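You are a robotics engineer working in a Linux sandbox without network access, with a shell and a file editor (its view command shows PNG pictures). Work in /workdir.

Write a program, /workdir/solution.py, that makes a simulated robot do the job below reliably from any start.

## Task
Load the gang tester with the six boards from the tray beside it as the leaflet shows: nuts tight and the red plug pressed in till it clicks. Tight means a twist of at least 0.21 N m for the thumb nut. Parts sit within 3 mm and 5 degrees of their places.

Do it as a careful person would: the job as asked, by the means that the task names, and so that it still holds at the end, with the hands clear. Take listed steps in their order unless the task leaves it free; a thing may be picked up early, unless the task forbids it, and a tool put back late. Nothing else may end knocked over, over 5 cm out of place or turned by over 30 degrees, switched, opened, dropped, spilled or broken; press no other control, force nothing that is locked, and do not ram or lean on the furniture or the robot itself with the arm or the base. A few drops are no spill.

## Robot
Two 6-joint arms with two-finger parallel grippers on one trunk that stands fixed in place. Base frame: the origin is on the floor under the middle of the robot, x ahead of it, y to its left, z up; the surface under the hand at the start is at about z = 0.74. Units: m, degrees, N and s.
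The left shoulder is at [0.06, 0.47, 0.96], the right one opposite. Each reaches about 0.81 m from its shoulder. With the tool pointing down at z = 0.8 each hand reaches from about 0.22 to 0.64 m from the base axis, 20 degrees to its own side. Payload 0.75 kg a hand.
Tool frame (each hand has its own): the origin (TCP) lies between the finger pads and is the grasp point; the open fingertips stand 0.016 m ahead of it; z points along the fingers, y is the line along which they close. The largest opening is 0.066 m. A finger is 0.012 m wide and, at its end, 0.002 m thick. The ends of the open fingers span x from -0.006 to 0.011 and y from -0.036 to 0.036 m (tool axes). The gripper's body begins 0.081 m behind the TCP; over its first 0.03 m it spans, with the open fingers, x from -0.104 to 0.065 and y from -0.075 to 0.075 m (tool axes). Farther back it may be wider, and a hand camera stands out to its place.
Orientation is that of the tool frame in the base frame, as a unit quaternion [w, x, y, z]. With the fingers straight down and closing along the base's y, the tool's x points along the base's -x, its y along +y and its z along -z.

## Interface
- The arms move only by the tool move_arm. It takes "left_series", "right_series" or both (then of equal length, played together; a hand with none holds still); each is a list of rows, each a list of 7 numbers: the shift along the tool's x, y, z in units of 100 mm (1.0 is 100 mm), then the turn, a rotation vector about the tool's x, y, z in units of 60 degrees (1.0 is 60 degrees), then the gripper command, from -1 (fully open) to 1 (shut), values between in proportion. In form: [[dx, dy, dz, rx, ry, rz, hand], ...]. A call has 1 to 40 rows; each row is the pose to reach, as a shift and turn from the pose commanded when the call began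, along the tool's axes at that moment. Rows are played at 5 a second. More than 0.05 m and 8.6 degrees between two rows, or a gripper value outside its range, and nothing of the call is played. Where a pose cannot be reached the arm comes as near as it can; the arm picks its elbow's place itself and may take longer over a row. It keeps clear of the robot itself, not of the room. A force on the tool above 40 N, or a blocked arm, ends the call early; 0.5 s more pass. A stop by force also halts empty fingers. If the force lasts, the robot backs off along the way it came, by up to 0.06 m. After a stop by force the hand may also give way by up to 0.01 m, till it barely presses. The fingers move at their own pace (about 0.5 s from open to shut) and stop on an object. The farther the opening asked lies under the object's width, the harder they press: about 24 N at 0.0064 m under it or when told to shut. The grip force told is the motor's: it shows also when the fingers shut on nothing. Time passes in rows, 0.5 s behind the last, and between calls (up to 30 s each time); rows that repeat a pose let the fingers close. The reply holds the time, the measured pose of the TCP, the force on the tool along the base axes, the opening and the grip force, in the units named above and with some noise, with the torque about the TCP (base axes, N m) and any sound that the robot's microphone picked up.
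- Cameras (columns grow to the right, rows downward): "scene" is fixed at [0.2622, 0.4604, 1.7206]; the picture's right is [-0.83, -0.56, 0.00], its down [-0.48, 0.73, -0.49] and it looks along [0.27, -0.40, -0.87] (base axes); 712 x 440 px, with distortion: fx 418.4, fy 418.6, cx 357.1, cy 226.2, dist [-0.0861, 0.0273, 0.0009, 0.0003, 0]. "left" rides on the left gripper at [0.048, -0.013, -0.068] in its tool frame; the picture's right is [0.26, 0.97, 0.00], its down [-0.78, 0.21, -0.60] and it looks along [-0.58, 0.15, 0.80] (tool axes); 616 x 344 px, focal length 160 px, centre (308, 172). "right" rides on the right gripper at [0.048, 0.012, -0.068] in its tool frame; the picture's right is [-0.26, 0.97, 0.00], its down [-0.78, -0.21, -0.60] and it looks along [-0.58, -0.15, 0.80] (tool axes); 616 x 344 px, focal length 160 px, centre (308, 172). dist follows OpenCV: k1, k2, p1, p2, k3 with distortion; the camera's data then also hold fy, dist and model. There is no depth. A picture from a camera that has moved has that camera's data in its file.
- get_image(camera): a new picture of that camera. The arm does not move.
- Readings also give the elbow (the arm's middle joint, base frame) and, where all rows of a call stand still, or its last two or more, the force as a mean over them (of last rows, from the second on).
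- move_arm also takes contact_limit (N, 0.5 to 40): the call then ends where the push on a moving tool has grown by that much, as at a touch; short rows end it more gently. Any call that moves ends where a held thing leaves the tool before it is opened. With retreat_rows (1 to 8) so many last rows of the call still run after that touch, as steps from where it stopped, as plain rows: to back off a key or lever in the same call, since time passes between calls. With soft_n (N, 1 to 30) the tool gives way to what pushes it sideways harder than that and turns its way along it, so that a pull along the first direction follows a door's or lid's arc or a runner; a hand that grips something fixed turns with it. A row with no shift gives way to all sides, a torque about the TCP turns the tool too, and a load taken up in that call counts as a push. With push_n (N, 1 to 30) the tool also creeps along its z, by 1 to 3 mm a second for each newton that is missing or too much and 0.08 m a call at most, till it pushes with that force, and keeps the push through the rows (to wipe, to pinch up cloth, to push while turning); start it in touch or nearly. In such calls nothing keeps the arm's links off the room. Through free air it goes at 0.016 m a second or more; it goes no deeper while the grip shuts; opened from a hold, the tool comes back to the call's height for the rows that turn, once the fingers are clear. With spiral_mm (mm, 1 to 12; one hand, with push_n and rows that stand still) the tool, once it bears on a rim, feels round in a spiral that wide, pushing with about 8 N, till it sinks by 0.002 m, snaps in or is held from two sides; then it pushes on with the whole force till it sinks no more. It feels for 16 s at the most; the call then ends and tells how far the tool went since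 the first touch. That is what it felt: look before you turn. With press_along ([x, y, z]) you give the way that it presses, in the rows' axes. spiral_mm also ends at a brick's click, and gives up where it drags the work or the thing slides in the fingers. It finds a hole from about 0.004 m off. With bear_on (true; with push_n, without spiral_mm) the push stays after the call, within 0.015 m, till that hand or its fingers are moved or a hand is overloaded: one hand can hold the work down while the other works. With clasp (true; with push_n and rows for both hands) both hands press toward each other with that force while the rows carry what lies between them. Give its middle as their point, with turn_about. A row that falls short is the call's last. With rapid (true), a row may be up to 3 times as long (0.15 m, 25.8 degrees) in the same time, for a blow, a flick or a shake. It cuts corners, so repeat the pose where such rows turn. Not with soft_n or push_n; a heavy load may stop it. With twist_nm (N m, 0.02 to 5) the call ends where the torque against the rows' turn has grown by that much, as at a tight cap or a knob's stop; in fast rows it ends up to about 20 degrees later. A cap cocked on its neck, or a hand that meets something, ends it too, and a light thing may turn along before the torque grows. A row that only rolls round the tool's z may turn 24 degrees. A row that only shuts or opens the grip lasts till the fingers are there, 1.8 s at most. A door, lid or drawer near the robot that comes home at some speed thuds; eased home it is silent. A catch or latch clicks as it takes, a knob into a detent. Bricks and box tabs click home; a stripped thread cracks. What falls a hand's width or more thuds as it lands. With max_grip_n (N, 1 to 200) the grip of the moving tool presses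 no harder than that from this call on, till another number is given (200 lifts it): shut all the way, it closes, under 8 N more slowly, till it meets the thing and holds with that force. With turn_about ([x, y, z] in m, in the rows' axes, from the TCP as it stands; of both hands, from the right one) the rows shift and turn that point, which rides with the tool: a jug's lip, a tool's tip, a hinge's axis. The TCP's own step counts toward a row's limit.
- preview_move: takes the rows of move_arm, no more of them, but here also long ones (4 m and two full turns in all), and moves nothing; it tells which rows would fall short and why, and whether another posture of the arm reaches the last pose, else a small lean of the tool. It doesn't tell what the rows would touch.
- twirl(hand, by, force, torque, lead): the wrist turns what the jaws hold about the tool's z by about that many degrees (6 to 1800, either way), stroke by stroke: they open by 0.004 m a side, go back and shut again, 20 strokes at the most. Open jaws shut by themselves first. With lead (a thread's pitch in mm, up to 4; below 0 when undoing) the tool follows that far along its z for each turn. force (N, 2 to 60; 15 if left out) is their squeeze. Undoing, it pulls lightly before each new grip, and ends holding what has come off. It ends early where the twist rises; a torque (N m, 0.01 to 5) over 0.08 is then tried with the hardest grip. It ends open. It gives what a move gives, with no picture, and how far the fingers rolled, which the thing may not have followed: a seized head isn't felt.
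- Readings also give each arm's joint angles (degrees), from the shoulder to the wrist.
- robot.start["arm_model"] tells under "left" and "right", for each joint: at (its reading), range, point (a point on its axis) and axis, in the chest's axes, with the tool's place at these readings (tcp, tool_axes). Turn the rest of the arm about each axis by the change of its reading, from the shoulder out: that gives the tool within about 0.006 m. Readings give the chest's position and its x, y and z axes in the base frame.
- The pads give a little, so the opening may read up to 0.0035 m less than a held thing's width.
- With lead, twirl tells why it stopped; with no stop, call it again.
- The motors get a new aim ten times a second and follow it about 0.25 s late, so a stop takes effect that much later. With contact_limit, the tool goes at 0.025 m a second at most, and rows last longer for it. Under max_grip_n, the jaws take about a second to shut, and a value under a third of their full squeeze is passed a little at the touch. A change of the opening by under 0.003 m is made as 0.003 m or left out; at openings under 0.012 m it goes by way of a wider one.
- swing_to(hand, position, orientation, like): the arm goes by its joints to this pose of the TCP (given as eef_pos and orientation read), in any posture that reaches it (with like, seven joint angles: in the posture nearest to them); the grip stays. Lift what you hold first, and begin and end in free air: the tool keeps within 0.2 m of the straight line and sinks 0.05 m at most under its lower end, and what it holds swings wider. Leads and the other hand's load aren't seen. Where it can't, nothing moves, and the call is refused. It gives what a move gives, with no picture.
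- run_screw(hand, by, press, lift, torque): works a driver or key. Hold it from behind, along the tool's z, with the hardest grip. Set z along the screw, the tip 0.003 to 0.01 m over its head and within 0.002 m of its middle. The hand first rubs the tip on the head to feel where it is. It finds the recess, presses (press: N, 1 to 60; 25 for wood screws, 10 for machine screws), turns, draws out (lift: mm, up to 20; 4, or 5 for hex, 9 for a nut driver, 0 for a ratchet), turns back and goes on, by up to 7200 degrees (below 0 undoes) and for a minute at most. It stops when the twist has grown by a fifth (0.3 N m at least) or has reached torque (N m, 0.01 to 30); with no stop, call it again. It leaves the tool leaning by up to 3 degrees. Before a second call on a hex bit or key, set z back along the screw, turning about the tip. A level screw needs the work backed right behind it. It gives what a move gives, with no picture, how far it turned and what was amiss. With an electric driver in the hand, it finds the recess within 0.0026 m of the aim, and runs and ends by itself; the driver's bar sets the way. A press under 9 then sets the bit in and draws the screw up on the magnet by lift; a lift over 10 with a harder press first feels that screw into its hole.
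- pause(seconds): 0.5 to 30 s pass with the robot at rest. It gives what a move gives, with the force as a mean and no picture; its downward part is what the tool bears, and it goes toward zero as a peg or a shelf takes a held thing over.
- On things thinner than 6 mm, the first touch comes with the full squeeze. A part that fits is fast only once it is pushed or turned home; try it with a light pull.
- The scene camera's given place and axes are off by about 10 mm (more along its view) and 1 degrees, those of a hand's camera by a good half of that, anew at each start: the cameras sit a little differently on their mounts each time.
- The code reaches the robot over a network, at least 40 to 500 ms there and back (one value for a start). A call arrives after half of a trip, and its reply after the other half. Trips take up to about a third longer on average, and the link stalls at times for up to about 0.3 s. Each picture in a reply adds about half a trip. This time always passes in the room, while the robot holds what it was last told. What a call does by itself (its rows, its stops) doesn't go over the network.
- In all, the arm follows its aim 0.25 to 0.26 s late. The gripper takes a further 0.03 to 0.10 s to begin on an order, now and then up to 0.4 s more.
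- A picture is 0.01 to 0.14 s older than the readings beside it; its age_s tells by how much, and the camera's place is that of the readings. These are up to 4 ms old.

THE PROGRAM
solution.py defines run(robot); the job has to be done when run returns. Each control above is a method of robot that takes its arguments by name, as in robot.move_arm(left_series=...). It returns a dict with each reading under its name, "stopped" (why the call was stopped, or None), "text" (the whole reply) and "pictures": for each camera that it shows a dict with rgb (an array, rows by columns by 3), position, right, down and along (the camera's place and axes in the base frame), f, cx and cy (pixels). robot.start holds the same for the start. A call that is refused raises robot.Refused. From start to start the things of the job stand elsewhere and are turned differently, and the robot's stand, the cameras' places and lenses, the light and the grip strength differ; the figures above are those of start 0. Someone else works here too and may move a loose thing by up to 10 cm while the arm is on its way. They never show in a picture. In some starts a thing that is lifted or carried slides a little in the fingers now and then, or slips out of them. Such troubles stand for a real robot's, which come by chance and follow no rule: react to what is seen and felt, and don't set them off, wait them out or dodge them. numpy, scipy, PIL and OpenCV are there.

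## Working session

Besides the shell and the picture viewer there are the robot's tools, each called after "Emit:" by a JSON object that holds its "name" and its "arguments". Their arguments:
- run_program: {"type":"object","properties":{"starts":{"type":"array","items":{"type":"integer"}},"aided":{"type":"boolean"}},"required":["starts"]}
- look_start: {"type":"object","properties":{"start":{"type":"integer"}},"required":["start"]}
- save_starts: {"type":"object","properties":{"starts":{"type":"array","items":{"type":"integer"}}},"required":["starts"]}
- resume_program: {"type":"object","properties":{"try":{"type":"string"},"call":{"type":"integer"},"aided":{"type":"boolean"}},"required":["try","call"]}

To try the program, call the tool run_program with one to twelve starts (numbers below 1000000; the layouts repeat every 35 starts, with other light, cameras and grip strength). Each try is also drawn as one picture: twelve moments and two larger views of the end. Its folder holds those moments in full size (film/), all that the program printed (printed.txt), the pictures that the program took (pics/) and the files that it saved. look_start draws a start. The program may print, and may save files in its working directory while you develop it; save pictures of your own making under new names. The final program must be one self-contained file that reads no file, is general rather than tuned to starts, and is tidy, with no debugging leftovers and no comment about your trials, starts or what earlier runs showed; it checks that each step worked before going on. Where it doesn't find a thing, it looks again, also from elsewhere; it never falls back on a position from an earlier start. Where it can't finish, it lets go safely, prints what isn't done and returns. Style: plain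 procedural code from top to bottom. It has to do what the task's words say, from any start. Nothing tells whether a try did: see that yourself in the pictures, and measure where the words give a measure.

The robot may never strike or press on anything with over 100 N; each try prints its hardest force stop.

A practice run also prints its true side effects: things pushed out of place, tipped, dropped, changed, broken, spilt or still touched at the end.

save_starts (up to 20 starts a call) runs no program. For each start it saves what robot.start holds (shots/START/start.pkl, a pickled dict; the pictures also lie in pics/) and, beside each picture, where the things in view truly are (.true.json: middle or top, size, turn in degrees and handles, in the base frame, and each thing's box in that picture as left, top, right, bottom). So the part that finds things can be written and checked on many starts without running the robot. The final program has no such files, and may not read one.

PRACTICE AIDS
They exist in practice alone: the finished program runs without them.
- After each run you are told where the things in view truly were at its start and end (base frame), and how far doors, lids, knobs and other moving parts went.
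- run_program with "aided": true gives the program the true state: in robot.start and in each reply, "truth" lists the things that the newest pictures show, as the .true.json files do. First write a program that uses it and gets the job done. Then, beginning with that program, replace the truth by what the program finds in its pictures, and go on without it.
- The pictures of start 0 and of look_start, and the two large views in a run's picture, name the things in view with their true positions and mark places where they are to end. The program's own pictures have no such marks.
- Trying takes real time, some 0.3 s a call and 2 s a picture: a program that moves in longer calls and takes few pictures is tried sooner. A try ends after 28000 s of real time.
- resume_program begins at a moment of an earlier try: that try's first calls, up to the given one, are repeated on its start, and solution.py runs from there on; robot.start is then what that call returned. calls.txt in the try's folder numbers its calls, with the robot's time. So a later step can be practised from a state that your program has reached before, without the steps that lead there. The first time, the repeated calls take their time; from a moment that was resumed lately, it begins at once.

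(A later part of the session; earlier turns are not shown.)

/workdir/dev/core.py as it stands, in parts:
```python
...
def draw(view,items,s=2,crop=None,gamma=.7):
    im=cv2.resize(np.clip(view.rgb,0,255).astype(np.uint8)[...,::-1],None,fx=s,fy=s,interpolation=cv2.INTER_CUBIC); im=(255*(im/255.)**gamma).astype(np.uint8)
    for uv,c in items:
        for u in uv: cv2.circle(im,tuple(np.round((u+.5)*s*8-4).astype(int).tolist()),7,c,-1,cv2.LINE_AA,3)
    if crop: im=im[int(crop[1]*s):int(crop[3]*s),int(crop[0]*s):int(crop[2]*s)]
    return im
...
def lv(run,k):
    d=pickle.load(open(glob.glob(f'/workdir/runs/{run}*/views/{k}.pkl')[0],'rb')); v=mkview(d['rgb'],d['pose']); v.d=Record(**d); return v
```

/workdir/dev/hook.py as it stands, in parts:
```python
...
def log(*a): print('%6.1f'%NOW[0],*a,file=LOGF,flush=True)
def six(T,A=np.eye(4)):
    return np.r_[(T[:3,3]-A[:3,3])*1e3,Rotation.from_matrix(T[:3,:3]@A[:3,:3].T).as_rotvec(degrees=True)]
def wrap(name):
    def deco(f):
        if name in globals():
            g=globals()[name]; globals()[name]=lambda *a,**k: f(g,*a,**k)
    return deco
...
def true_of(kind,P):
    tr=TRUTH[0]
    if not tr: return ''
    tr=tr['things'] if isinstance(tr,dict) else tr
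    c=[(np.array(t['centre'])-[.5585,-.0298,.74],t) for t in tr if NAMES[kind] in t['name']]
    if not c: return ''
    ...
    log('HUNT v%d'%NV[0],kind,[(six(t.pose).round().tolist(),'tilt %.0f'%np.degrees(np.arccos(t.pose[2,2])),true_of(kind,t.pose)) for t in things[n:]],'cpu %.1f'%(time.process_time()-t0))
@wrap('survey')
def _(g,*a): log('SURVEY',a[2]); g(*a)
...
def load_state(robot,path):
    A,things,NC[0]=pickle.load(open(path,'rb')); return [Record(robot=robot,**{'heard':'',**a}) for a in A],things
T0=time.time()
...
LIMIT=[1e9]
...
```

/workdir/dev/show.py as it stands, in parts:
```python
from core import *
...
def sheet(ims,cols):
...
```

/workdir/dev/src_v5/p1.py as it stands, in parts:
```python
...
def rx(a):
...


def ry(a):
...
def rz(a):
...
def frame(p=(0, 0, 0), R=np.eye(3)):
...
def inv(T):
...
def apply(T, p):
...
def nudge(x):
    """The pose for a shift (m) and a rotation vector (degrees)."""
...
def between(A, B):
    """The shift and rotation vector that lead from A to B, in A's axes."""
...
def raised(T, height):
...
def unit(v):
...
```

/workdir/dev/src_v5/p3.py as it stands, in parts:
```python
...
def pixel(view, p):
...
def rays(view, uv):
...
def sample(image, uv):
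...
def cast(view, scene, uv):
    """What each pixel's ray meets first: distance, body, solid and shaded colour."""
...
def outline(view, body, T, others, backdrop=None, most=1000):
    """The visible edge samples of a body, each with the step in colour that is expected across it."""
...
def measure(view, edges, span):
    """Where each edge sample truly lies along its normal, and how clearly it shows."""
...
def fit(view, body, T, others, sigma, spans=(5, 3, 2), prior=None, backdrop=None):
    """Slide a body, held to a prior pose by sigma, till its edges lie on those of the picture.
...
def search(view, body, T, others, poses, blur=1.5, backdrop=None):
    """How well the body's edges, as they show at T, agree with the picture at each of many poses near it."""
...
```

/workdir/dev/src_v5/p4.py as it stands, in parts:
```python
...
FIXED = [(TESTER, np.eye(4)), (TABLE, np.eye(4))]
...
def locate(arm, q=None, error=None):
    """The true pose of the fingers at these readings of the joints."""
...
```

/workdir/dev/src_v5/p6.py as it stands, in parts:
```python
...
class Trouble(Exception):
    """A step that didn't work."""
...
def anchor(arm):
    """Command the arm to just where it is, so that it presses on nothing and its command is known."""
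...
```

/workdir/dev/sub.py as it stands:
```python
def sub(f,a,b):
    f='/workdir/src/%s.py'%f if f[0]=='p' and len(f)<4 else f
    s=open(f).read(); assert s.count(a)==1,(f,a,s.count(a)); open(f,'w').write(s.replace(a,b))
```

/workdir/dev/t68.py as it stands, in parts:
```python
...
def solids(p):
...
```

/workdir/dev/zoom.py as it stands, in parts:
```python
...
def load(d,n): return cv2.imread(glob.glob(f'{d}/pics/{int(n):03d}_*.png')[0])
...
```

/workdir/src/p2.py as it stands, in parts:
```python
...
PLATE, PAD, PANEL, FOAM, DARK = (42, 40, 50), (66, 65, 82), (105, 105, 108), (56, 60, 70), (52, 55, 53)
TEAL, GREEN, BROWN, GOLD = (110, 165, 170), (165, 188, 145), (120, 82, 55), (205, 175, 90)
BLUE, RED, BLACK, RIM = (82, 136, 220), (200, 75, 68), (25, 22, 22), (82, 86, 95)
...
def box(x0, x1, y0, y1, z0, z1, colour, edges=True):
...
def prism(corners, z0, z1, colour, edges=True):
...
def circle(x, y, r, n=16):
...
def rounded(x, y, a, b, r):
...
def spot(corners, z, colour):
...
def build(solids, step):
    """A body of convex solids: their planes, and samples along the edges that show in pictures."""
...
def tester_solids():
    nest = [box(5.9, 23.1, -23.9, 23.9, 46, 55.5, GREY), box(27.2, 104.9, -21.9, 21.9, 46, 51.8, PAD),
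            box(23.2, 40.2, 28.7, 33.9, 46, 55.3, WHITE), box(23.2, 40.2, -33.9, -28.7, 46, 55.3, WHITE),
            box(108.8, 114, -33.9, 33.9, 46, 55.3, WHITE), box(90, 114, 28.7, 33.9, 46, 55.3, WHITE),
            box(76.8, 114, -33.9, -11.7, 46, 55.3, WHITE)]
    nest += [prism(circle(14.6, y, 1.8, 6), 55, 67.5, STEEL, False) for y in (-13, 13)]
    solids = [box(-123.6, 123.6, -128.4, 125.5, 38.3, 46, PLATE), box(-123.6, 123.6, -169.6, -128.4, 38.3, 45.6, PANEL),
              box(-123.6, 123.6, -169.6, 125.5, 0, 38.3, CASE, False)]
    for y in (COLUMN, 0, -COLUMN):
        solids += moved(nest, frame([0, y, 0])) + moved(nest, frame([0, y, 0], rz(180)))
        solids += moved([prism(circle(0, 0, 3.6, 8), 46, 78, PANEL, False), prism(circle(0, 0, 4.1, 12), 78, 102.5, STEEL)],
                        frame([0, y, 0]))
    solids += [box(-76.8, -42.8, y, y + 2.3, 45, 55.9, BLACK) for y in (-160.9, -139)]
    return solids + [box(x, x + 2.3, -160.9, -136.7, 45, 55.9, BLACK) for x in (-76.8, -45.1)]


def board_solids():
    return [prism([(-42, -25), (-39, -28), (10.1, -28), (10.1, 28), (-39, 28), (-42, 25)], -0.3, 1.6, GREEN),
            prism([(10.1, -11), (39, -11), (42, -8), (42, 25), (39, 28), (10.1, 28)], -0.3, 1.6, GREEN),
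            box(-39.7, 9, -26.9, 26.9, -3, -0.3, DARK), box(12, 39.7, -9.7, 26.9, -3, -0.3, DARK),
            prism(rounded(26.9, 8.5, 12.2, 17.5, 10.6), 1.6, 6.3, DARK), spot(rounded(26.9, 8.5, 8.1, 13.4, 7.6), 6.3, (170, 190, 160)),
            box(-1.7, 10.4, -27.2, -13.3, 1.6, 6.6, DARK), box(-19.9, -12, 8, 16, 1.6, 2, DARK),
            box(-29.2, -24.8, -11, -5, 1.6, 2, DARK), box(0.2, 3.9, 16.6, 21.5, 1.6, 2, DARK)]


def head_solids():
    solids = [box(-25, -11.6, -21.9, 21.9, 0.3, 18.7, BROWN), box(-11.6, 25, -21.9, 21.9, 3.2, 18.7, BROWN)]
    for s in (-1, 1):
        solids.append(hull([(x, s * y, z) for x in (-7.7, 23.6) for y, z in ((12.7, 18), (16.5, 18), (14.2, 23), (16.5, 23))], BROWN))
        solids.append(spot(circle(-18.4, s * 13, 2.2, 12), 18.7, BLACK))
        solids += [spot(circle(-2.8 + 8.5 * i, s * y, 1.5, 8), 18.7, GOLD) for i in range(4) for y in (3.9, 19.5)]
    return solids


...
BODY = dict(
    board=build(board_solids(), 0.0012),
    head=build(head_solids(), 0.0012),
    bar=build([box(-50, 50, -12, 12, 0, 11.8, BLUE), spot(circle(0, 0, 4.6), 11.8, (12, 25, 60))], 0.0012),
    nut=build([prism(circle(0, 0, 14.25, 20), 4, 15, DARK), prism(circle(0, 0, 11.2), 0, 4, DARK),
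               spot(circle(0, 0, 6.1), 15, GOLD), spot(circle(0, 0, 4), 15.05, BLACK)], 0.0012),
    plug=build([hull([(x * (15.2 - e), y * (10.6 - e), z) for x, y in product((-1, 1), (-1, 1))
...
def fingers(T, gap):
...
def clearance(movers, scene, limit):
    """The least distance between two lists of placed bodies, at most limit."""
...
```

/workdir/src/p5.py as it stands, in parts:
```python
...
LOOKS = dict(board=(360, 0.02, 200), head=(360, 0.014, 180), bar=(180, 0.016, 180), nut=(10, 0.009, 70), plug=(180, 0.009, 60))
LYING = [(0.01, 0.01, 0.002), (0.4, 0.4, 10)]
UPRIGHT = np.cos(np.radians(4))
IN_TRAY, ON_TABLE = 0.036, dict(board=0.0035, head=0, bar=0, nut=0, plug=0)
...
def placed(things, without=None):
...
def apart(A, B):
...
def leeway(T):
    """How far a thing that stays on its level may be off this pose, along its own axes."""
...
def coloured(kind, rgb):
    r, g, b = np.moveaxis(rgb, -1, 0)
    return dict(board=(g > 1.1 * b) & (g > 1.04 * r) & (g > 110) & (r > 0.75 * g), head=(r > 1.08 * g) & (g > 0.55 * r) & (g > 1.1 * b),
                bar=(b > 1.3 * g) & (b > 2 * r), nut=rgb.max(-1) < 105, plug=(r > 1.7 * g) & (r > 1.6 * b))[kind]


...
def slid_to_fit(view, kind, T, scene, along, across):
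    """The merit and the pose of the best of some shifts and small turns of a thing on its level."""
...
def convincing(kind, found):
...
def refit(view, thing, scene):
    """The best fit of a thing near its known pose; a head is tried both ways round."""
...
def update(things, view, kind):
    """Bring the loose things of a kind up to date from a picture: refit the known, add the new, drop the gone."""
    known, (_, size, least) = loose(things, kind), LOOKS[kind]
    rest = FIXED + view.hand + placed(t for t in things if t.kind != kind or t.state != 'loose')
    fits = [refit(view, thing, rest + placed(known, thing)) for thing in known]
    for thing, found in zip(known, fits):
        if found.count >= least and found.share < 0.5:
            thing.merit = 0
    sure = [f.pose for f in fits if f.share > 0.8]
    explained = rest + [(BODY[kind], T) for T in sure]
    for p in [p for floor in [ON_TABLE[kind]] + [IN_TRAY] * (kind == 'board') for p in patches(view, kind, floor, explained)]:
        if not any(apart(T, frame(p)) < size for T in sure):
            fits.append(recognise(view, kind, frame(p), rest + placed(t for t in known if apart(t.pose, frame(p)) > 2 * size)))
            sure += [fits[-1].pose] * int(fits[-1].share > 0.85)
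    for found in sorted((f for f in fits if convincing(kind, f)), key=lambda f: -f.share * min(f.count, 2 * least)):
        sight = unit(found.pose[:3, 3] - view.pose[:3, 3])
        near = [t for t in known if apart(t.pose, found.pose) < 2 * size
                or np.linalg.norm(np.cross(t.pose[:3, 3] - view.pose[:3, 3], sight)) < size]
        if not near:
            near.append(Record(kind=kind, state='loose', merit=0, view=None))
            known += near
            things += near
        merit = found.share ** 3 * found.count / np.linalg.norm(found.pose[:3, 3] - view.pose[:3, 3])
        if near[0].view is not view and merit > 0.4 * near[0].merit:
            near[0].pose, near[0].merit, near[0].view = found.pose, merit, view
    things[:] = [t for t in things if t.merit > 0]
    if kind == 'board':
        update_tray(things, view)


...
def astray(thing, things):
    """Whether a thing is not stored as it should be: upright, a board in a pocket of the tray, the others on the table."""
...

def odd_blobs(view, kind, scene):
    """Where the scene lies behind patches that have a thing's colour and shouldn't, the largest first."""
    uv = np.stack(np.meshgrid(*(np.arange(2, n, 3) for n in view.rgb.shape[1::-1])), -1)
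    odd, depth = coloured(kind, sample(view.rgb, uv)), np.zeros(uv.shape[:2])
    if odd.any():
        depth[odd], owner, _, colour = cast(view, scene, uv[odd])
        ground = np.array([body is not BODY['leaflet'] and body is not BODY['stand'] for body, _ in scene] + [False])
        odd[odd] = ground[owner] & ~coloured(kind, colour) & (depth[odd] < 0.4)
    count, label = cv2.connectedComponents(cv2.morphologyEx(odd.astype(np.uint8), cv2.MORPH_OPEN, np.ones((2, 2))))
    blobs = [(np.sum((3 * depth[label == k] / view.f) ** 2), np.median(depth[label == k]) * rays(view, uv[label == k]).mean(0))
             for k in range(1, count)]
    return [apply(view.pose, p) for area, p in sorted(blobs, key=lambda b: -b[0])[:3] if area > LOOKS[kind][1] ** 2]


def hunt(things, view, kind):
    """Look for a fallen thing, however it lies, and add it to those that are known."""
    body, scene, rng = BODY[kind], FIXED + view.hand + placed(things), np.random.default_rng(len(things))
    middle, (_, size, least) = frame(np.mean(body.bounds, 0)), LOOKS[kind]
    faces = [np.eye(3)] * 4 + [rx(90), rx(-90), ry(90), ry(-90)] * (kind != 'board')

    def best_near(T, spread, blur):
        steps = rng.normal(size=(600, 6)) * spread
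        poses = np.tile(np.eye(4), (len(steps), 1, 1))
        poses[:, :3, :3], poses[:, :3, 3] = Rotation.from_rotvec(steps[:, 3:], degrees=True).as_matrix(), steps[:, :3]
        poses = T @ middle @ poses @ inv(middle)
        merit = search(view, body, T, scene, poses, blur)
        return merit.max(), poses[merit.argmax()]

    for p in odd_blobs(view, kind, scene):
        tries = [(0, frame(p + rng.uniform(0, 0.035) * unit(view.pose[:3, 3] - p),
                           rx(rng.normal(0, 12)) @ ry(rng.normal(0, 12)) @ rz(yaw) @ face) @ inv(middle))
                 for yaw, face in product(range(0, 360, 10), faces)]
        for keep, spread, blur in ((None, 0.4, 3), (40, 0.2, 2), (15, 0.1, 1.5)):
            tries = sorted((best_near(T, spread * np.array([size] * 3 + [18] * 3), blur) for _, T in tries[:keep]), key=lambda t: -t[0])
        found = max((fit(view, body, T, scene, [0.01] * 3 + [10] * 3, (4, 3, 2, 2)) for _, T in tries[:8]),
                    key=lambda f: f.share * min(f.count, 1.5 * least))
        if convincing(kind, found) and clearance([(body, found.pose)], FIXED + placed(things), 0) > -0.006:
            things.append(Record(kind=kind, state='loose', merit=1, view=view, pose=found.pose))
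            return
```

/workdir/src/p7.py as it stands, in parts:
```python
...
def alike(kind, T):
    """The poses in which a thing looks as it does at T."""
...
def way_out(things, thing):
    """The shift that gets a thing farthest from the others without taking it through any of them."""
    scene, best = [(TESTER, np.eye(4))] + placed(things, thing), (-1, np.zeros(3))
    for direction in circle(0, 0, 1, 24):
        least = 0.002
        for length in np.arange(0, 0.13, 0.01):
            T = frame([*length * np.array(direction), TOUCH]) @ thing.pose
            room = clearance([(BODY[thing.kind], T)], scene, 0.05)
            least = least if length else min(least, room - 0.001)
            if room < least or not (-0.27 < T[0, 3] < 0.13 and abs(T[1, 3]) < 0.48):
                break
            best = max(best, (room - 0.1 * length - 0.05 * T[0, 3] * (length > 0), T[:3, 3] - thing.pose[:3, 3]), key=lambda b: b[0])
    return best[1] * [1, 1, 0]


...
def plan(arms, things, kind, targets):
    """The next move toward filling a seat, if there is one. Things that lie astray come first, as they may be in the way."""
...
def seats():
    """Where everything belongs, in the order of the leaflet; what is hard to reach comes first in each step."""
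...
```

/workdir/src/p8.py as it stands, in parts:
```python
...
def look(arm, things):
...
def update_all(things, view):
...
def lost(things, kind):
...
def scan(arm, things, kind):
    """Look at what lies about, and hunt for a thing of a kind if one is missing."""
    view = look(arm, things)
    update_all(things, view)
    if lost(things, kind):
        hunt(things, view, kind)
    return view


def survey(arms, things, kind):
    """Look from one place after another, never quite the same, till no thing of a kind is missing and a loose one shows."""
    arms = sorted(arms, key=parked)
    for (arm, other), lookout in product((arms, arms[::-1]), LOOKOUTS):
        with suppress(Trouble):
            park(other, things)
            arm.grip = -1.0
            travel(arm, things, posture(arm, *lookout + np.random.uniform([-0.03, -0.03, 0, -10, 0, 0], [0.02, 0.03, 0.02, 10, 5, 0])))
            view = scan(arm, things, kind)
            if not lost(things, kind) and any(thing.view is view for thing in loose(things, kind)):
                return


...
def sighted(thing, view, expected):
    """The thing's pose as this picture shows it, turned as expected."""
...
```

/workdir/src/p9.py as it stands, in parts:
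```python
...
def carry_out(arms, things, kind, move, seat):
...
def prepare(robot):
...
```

View /workdir/v/n.png

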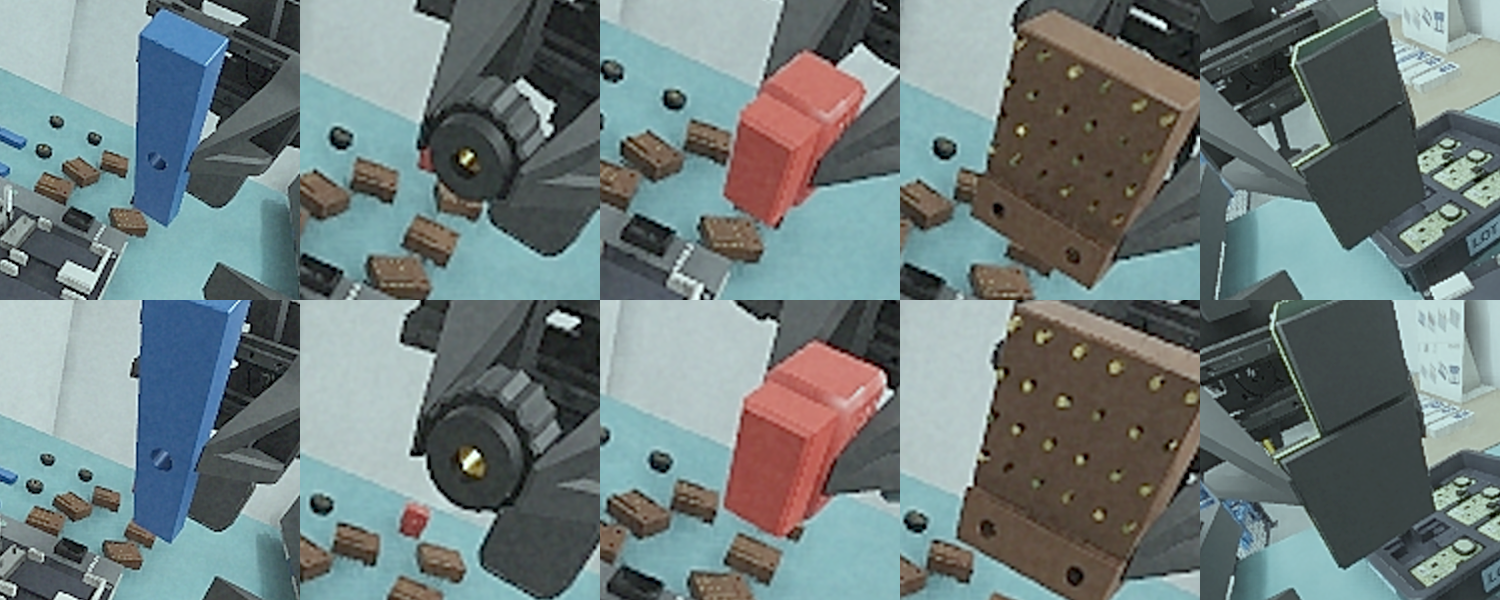

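```bash
cd /workdir/dev; python - <<'E'
from sub import *
sub('p2','''        solids.append(spot(circle(-18.4, s * 13, 2.2, 12), 18.7, BLACK))
        solids += [spot(circle(-2.8 + 8.5 * i, s * y, 1.5, 8), 18.7, GOLD) for i in range(4) for y in (3.9, 19.5)]
''','''        solids.append(prism(circle(-18.4, s * 13, 2.2, 12), 0.25, 18.75, BLACK))
        solids += [spot(circle(-2.8 + 8.5 * i, s * y, 1.5, 8), 18.7, GOLD) for i in range(4) for y in (3.9, 19.5)]
        solids += [spot(circle(-2.8 + 8.5 * i, s * y, 1.1, 6), 3.3, GOLD) for i in range(4) for y in (3.9, 11.7, 19.5)]
''')
sub('p2','''spot(circle(0, 0, 4), 15.05, BLACK)], 0.0012),''','''spot(circle(0, 0, 4), 15.05, BLACK), spot(circle(0, 0, 3.6), 0.25, GOLD)], 0.0012),''')
s=open('/workdir/src/p5.py').read()
a=s.index('def odd_blobs(')
s=s[:a]+'''def odd_blobs(view, kind, scene):
    """Where the scene lies behind patches that have a colour of the thing and shouldn't, the largest first."""
    uv, blobs = np.stack(np.meshgrid(*(np.arange(1, n, 2) for n in view.rgb.shape[1::-1])), -1), []
    for tint in [kind] + ['nut'] * (kind == 'board'):
        odd, depth = coloured(tint, sample(view.rgb, uv)), np.zeros(uv.shape[:2])
        if odd.any():
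            depth[odd], owner, _, colour = cast(view, scene, uv[odd])
            ground = np.array([body is not BODY['leaflet'] and body is not BODY['stand'] for body, _ in scene] + [False])
            odd[odd] = ground[owner] & ~coloured(tint, colour) & (depth[odd] < 0.4)
        count, label = cv2.connectedComponents(cv2.morphologyEx(odd.astype(np.uint8), cv2.MORPH_OPEN, np.ones((3, 3))))
        blobs += [(np.sum((2 * depth[label == k] / view.f) ** 2), np.median(depth[label == k]) * rays(view, uv[label == k]).mean(0))
                  for k in range(1, count)]
    return [apply(view.pose, p) for area, p in sorted(blobs, key=lambda b: -b[0])[:3] if area > LOOKS[kind][1] ** 2]


def any_pose(view, kind, p, scene):
    """The best fit of a thing that lies in front of a point of the scene, whichever side is up."""
    body, (_, size, least), rng = BODY[kind], LOOKS[kind], np.random.default_rng()
    middle, fits = frame(np.mean(body.bounds, 0)), []

    def best_near(T, spread, blur):
        steps = rng.normal(size=(600, 6)) * spread
        poses = np.tile(np.eye(4), (len(steps), 1, 1))
        poses[:, :3, :3], poses[:, :3, 3] = Rotation.from_rotvec(steps[:, 3:], degrees=True).as_matrix(), steps[:, :3]
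        poses = T @ middle @ poses @ inv(middle)
        merit = search(view, body, T, scene, poses, blur)
        return merit.max(), poses[merit.argmax()]

    for face in FACES[kind]:
        tries = [(0, frame(p + rng.uniform(0, 0.035) * unit(view.pose[:3, 3] - p),
                           rx(rng.normal(0, 10)) @ ry(rng.normal(0, 10)) @ rz(yaw) @ face) @ inv(middle))
                 for yaw in np.linspace(0, 360, 200 // len(FACES[kind]))]
        for keep, spread, blur in ((None, 0.4, 3), (12, 0.2, 2), (6, 0.1, 1.5)):
            tries = sorted((best_near(T, spread * np.array([size] * 3 + [18] * 3), blur) for _, T in tries[:keep]), key=lambda t: -t[0])
        fits += [fit(view, body, T, scene, [0.01] * 3 + [10] * 3, (4, 3, 2, 2)) for _, T in tries[:3]]
    return max(fits, key=lambda found: evidence(kind, found, scene))


def evidence(kind, found, scene):
    """How well a fit explains the picture, less for a thing that would float or be sunk into others."""
    gap = clearance([(BODY[kind], found.pose)], scene, 0.02)
    return (found.share - 0.5 - 20 * max(0, abs(gap) - 0.004)) * np.sqrt(min(found.count / LOOKS[kind][2], 2))


def hunt(things, view, kind):
    """Look for a fallen thing, and add it to those that are known."""
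    scene = FIXED + view.hand + placed(things)
    for p in odd_blobs(view, kind, scene):
        found = any_pose(view, kind, p, scene)
        if convincing(kind, found) and evidence(kind, found, scene) > 0.18:
            things.append(Record(kind=kind, state='loose', merit=1, view=view, pose=found.pose, fallen=True))
            return


def reconsider(things, view, thing):
    """Make sure from nearby which side of a fallen thing is up."""
    scene, centre = FIXED + view.hand + placed(things, thing), apply(thing.pose, np.mean(BODY[thing.kind].bounds, 0))
    fits = [refit(view, thing, scene), any_pose(view, thing.kind, centre + 0.017 * unit(centre - view.pose[:3, 3]), scene)]
    thing.pose = fits[int(evidence(thing.kind, fits[1], scene) > evidence(thing.kind, fits[0], scene) + 0.02)].pose
'''
open('/workdir/src/p5.py','w').write(s)
sub('p5',"near.append(Record(kind=kind, state='loose', merit=0, view=None))","near.append(Record(kind=kind, state='loose', merit=0, view=None, fallen=True))")
sub('p5',"UPRIGHT = np","""FACES = {kind: [np.eye(3)] + others for kind, others in dict(
    board=[rx(180)], head=[rx(180), rx(90), rx(-90), ry(90), ry(-90)], bar=[rx(90)], nut=[rx(180), rx(90)], plug=[rx(180), rx(90), ry(90)]).items()}
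UPRIGHT = np""")
sub('p5',"nut=rgb.max(-1) < 105,","nut=(rgb.max(-1) < 105) & (r > 0.72 * g),")
sub('p8',"""    view = look(arm, things)
    update_all(things, view)
    source = sighted(""","""    view = look(arm, things)
    if thing.fallen:
        reconsider(things, view, thing)
    update_all(things, view)
    source = sighted(""")
sub('p9',"""            survey(arms, things, kind)
    return arms, things""","""            survey(arms, things, kind)
    for thing in things:
        thing.fallen = False
    return arms, things""")
sub('p7',"""            best = max(best, (room - 0.1 * length - 0.05 * T[0, 3] * (length > 0), T[:3, 3] - thing.pose[:3, 3]), key=lambda b: b[0])
""","""            merit = room - 0.1 * length - 0.05 * T[0, 3] + 0.02 * abs(T[:2, 2] @ direction)
            best = (merit, T[:3, 3] - thing.pose[:3, 3]) if length > 0.015 and merit > best[0] else best
""")
sub('/workdir/dev/hook.py',"    A,things,NC[0]=pickle.load(open(path,'rb')); return","    A,things,NC[0]=pickle.load(open(path,'rb')); [vars(t).setdefault('fallen',False) for t in things]; return")
sub('/workdir/dev/hook.py',"@wrap('survey')","""@wrap('reconsider')
def _(g,things,view,thing):
    P=thing.pose; t0=time.process_time(); g(things,view,thing); log('RECON v%d'%NV[0],thing.kind,'tilt %.0f -> %.0f'%(tilt(P),tilt(thing.pose)),'moved %.0f'%(1e3*apart(P,thing.pose)),true_of(thing.kind,thing.pose),'cpu %.1f'%(time.process_time()-t0))
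@wrap('drag')
def _(g,arm,things,move):
    P=move.thing.pose; g(arm,things,move); log('RESULT drag',six(move.thing.pose,P).round(),'wanted',(move.shift*1e3).round(),true_of(move.thing.kind,move.thing.pose))
@wrap('survey')""")
E
cat > t71.py <<'E'
from core import *
from show import sheet
def tilt(T): return np.degrees(np.arccos(np.clip(T[2,2],-1,1)))
def world(v):
    d=v.d; v.hand=fingers(d.T,d.gap); return [Record(kind=k,state=s,pose=P,merit=1,view=None,fallen=False) for k,s,P in d.things]
def truth(v,kind,P):
    tr=v.d.truth; tr=tr['things'] if isinstance(tr,dict) else tr or []
    c=[(np.array(t['centre'])-[.5585,-.0298,.74],t) for t in tr if kind in t['name']]
    if not c: return ''
    m=apply(P,np.mean(BODY[kind].bounds,0)); p,t=min(c,key=lambda c:np.linalg.norm(c[0]-m)); return 'TRUE off %s t%d'%(((m-p)*1e3).round(),t['tilt'])
if __name__=='__main__':
  ims=[]
  for a in sys.argv[1:]:
    if '_' in a: run=a; continue
    if not a.isdigit(): kind=a; continue
    v=lv(run,int(a)); things=world(v); things=[t for t in things if not(t.kind==kind and t.state=='loose' and astray(t,things))] if kind=='board' else things
    sc=FIXED+v.hand+placed(things); t0=time.time(); items=[]
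    for p in odd_blobs(v,kind,sc):
        f=any_pose(v,kind,p,sc); print(run,a,'blob',(p*1e3).round(),'%.2f/%d ev %.2f tilt %.0f'%(f.share,f.count,evidence(kind,f,sc),tilt(f.pose)),truth(v,kind,f.pose),'%.0fs'%(time.time()-t0),flush=True)
        items.append((outline(v,BODY[kind],f.pose,sc).uv,(0,0,255)))
        if convincing(kind,f) and evidence(kind,f,sc)>.18: break
    ims.append(draw(v,items,1))
  sheet(ims,2)
E
python t71.py 029_start4 board 50 51 52 54 56 57
```

```text
029_start4 50 blob [-20. 190.  -0.] 0.65/399 ev 0.22 tilt 164 TRUE off [-2. -2.  5.] t174 10s
029_start4 51 blob [-19. 191.  -0.] 0.88/252 ev 0.42 tilt 173 TRUE off [-1. -0.  1.] t174 7s
029_start4 52 blob [-15. 193.  -0.] 0.67/340 ev 0.23 tilt 175 TRUE off [-2. -2.  4.] t174 9s
029_start4 52 blob [ -57. -152.   46.] 0.72/102 ev 0.13 tilt 29 TRUE off [  15. -142.   -5.] t0 17s
029_start4 52 blob [ -61. -133.   46.] 0.45/75 ev -0.06 tilt 165 TRUE off [   5. -146.  -14.] t0 25s
029_start4 56 blob [ -60. -150.   46.] 0.64/275 ev 0.16 tilt 141 TRUE off [  13. -117.   18.] t0 8s
029_start4 57 blob [-16. 193.  -0.] 0.66/303 ev 0.20 tilt 172 TRUE off [-1.  0. -1.] t174 7s
029_start4 57 blob [ -49. -231.   17.] 0.53/220 ev 0.01 tilt 146 TRUE off [  22. -200.  -45.] t0 16s
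029_start4 57 blob [ -81. -154.   45.] 0.65/74 ev 0.09 tilt 160 TRUE off [ -15. -137.    1.] t0 25s
```

```bash
cd /workdir/dev; python - <<'E'
from sub import *
sub('p2',"""    return solids + [box(x, x + 2.3, -160.9""","""    solids += [box(-76, -43, -160, -137, 45, 46, BLACK, False)]
    return solids + [box(x, x + 2.3, -160.9""")
E
cat > t72.py <<'E'
from t71 import *
def marks(v,kind,P,sc):
    e=outline(v,BODY[kind],P,sc); t,c=measure(v,e,2); ok=(c>.2)&(np.abs(((t-e.uv)*e.normal).sum(1))<1)
    return [(e.uv[ok],(0,255,0)),(e.uv[~ok],(0,0,255))]
def zoomed(v,kind,P,sc,px=320,plain=True):
    c=pixel(v,apply(inv(v.pose)@P,np.mean(BODY[kind].bounds,0))); uv=pixel(v,apply(inv(v.pose)@P,BODY[kind].corners)); w=int(min(170,np.abs(uv-c).max()*1.35+6))
    x,y=np.clip(c,[w,w],[616-w,344-w]).astype(int); s=px/2/w
    return [cv2.resize(draw(v,m,s,(x-w,y-w,x+w,y+w)),(px,px)) for m in [[]]*plain+[marks(v,kind,P,sc)]]
if __name__=='__main__':
  ims=[]; P=None
  for k in(51,50,52,57):
    v=lv('029_start4',k); things=world(v); sc=FIXED+v.hand+placed(things)
    if P is None: P=any_pose(v,'board',np.array([-.019,.191,0]),sc).pose
    f=max((fit(v,BODY['board'],S,sc,leeway(P)) for S in(P,slid_to_fit(v,'board',P,sc,4,4)[1])),key=lambda f:f.share); print(f.share,f.count); ims+=zoomed(v,'board',f.pose,sc)
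  sheet(ims,4)
E
python t72.py
```

```text
0.896551724137931 290
0.5590778097982709 347
0.6476510067114094 298
0.591715976331361 338
```

View /workdir/v/n.png

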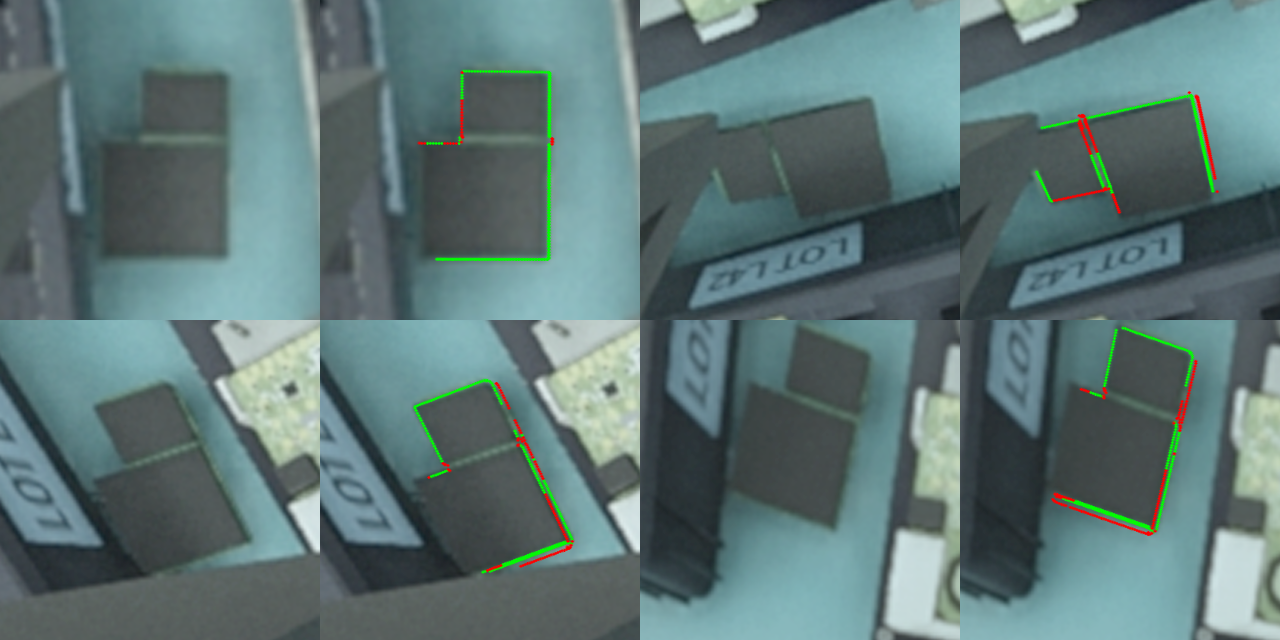

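```bash
cd /workdir/dev; cat > t73.py <<'E'
from t72 import *
V=[];P=None
for k in(51,50,52,57):
    v=lv('029_start4',k); things=world(v); v.sc=FIXED+v.hand+placed(things)
    if P is None: P=any_pose(v,'board',np.array([-.019,.191,0]),v.sc).pose
    v.P=max((fit(v,BODY['board'],S,v.sc,[.01]*3+[4]*3) for S in(P,slid_to_fit(v,'board',P,v.sc,4,4)[1])),key=lambda f:f.share).pose; V.append(v)
big=[(-42, -25), (-39, -28), (10.1, -28), (10.1, 28), (-39, 28), (-42, 25)]; small=[(10.1, -11), (39, -11), (42, -8), (42, 25), (39, 28), (10.1, 28)]
def solids(p):
    a,b,c,d,e,f,g=p; col=np.array([95,120,85])*(1+g/10)
    return board_solids()[:2]+board_solids()[4:]+[prism(big,-.35,-.2,col,False),prism(small,-.35,-.2,col,False),box(e,a,-f,f,-3,-.3,DARK),box(b,d,c,f,-3,-.3,DARK)]
def score(p):
    b=build(solids(p),.0012); out=[]
    for v in V:
        f=fit(v,b,v.P,v.sc,[.003]*3+[2]*3,(3,2,2)); e=outline(v,b,f.pose,v.sc); t,c=measure(v,e,2); m=((t-e.uv)*e.normal).sum(1)
        out.append((np.mean((c>.2)*np.exp(-.5*(m/.5)**2)),f.share,f.count))
    return np.array(out)
p=np.array([9,12,-9.7,39.7,-39.7,26.9,0]); best=score(p); print(best.T)
for st in(1,.5):
  for i in(6,0,1,2,3,4,5):
    for s in(1,-1):
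        ok=False
        while True:
            q=p.copy(); q[i]+=s*st; sc=score(q)
            if sc[:,0].mean()>best[:,0].mean()+.003: p,best,ok=q,sc,True
            else: break
        if ok: break
  print(p,best.T,flush=True)
E
python t73.py
```

```text
[[  0.88   0.79   0.68   0.8 ]
 [  0.91   0.87   0.75   0.89]
 [279.   292.   284.   226.  ]]
[  9.   13.   -8.7  39.7 -39.7  26.9   1. ] [[  0.9    0.76   0.73   0.86]
 [  0.94   0.83   0.82   0.95]
 [367.   339.   339.   271.  ]]
[  9.   13.   -8.7  39.7 -39.7  26.9   1. ] [[  0.9    0.76   0.73   0.86]
 [  0.94   0.83   0.82   0.95]
 [367.   339.   339.   271.  ]]
```

```bash
cd /workdir/dev; python - <<'E'
from sub import *
s=open('/workdir/src/p2.py').read()
a=s.index('def board_solids'); b=s.index('            prism(rounded(26.9, 8.5, 12.2')
s=s[:a]+'''def board_solids():
    wide = [(-42, -25), (-39, -28), (10.1, -28), (10.1, 28), (-39, 28), (-42, 25)]
    narrow = [(10.1, -11), (39, -11), (42, -8), (42, 25), (39, 28), (10.1, 28)]
    return [prism(wide, -0.3, 1.6, GREEN), prism(wide, -0.35, -0.2, MOSS, False), box(-39.7, 9, -26.9, 26.9, -3, -0.3, DARK),
            prism(narrow, -0.3, 1.6, GREEN), prism(narrow, -0.35, -0.2, MOSS, False), box(13, 39.7, -8.7, 26.9, -3, -0.3, DARK),
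'''+s[b:]
s=s.replace("TEAL, GREEN, BROWN, GOLD = (110, 165, 170), (165, 188, 145), (120, 82, 55), (205, 175, 90)","TEAL, GREEN, MOSS, BROWN, GOLD = (110, 165, 170), (165, 188, 145), (105, 132, 94), (120, 82, 55), (205, 175, 90)")
open('/workdir/src/p2.py','w').write(s)
E
cat > chaos.py <<'E'
CH=Record(armed=False,n=0,p=1.0,most=99,rng=np.random.default_rng(int(time.time()*1e3)%100000+os.getpid()))
@wrap('approach')
def _(g,arm,things,target):
    CH.armed=CH.route and CH.n<CH.most and CH.rng.random()<CH.p; CH.route=False
    try: g(arm,things,target)
    finally: CH.armed=False
CH.route=False
@wrap('pick')
def _(g,arm,things,move):
    g(arm,things,move); CH.route=move.target is not None
@wrap('send')
def _(g,arm,aims,**k):
    if not(CH.armed and arm.load and len(aims)>5): return g(arm,aims,**k)
    CH.armed=False; CH.n+=1; r=CH.rng; g(arm,aims[:int(r.uniform(.25,.85)*(len(aims)-2))+1]); A=arm.aim
    lean=np.degrees(np.arctan2(A[2,0],-A[2,2])); turn=np.array([r.uniform(-25,25),np.clip(lean+r.choice([-1,1])*r.uniform(25,55),-50,60)-lean,0])*[1,1,1]
    best=max((raised(A,.04)@nudge(np.r_[0,0,0,turn*[1,s,1]]) for s in(1,-1)),key=lambda T:-T[2,2] if -T[2,2]<.5 else 1+r.random())
    d=between(raised(A,.04),best); g(arm,[raised(A,.02),raised(A,.04)]+[raised(A,.04)@nudge(d*f) for f in np.linspace(.1,1,10)])
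    P=locate(arm)@arm.held; arm.grip=-1.; g(arm,[arm.aim]*4); arm.grip=1.; g(arm,[arm.aim]*3); anchor(arm)
    log('DROP',CH.n,arm.load.kind,'at',six(P)[:3].round(),'tilt %.0f'%tilt(P)); raise Trouble('the held thing left the tool')
def ticket():
    for i in range(1000):
        try: os.close(os.open('/workdir/dev/tickets/%d'%i,os.O_CREAT|os.O_EXCL)); return i
        except FileExistsError: pass
def juggle(PLANS):
    global main
    def main(robot):
        todo=PLANS[ticket()%len(PLANS)]; log('RESULT todo',todo); arms,things=prepare(robot)
        for kind,n in todo:
            S=[s for k,s in seats() if k==kind]; S=S[1:] if kind=='board' else S; CH.n=0; idle=0
            while idle<7:
                seat=S[CH.rng.integers(len(S))]; move=plan(arms,things,kind,alike(kind,seat)); before=CH.n
                if move and getattr(move,'target',None) is not None and CH.n>=n: break
                if move: carry_out(arms,things,kind,move,seat)
                else: things[:]=[t for t in things if t.kind!=kind or t.state!='loose']
                if lost(things,kind): survey(arms,things,kind)
                idle=0 if CH.n>before else idle+1+3*lost(things,kind)
            log('RESULT juggle',kind,CH.n,'stuck' if idle>=7 else 'ok')
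E
cat > ex16.py <<'E'
LIMIT[0]=1500
juggle([[('board',7)],[('head',7)],[('nut',7)],[('plug',7)],[('bar',3),('board',4)],[('plug',3),('head',4)]])
E
mkdir -p tickets; rm -f tickets/*; cd ..; ./mk.sh dev/hook.py dev/chaos.py dev/ex16.py
```

```text
(no output)
```

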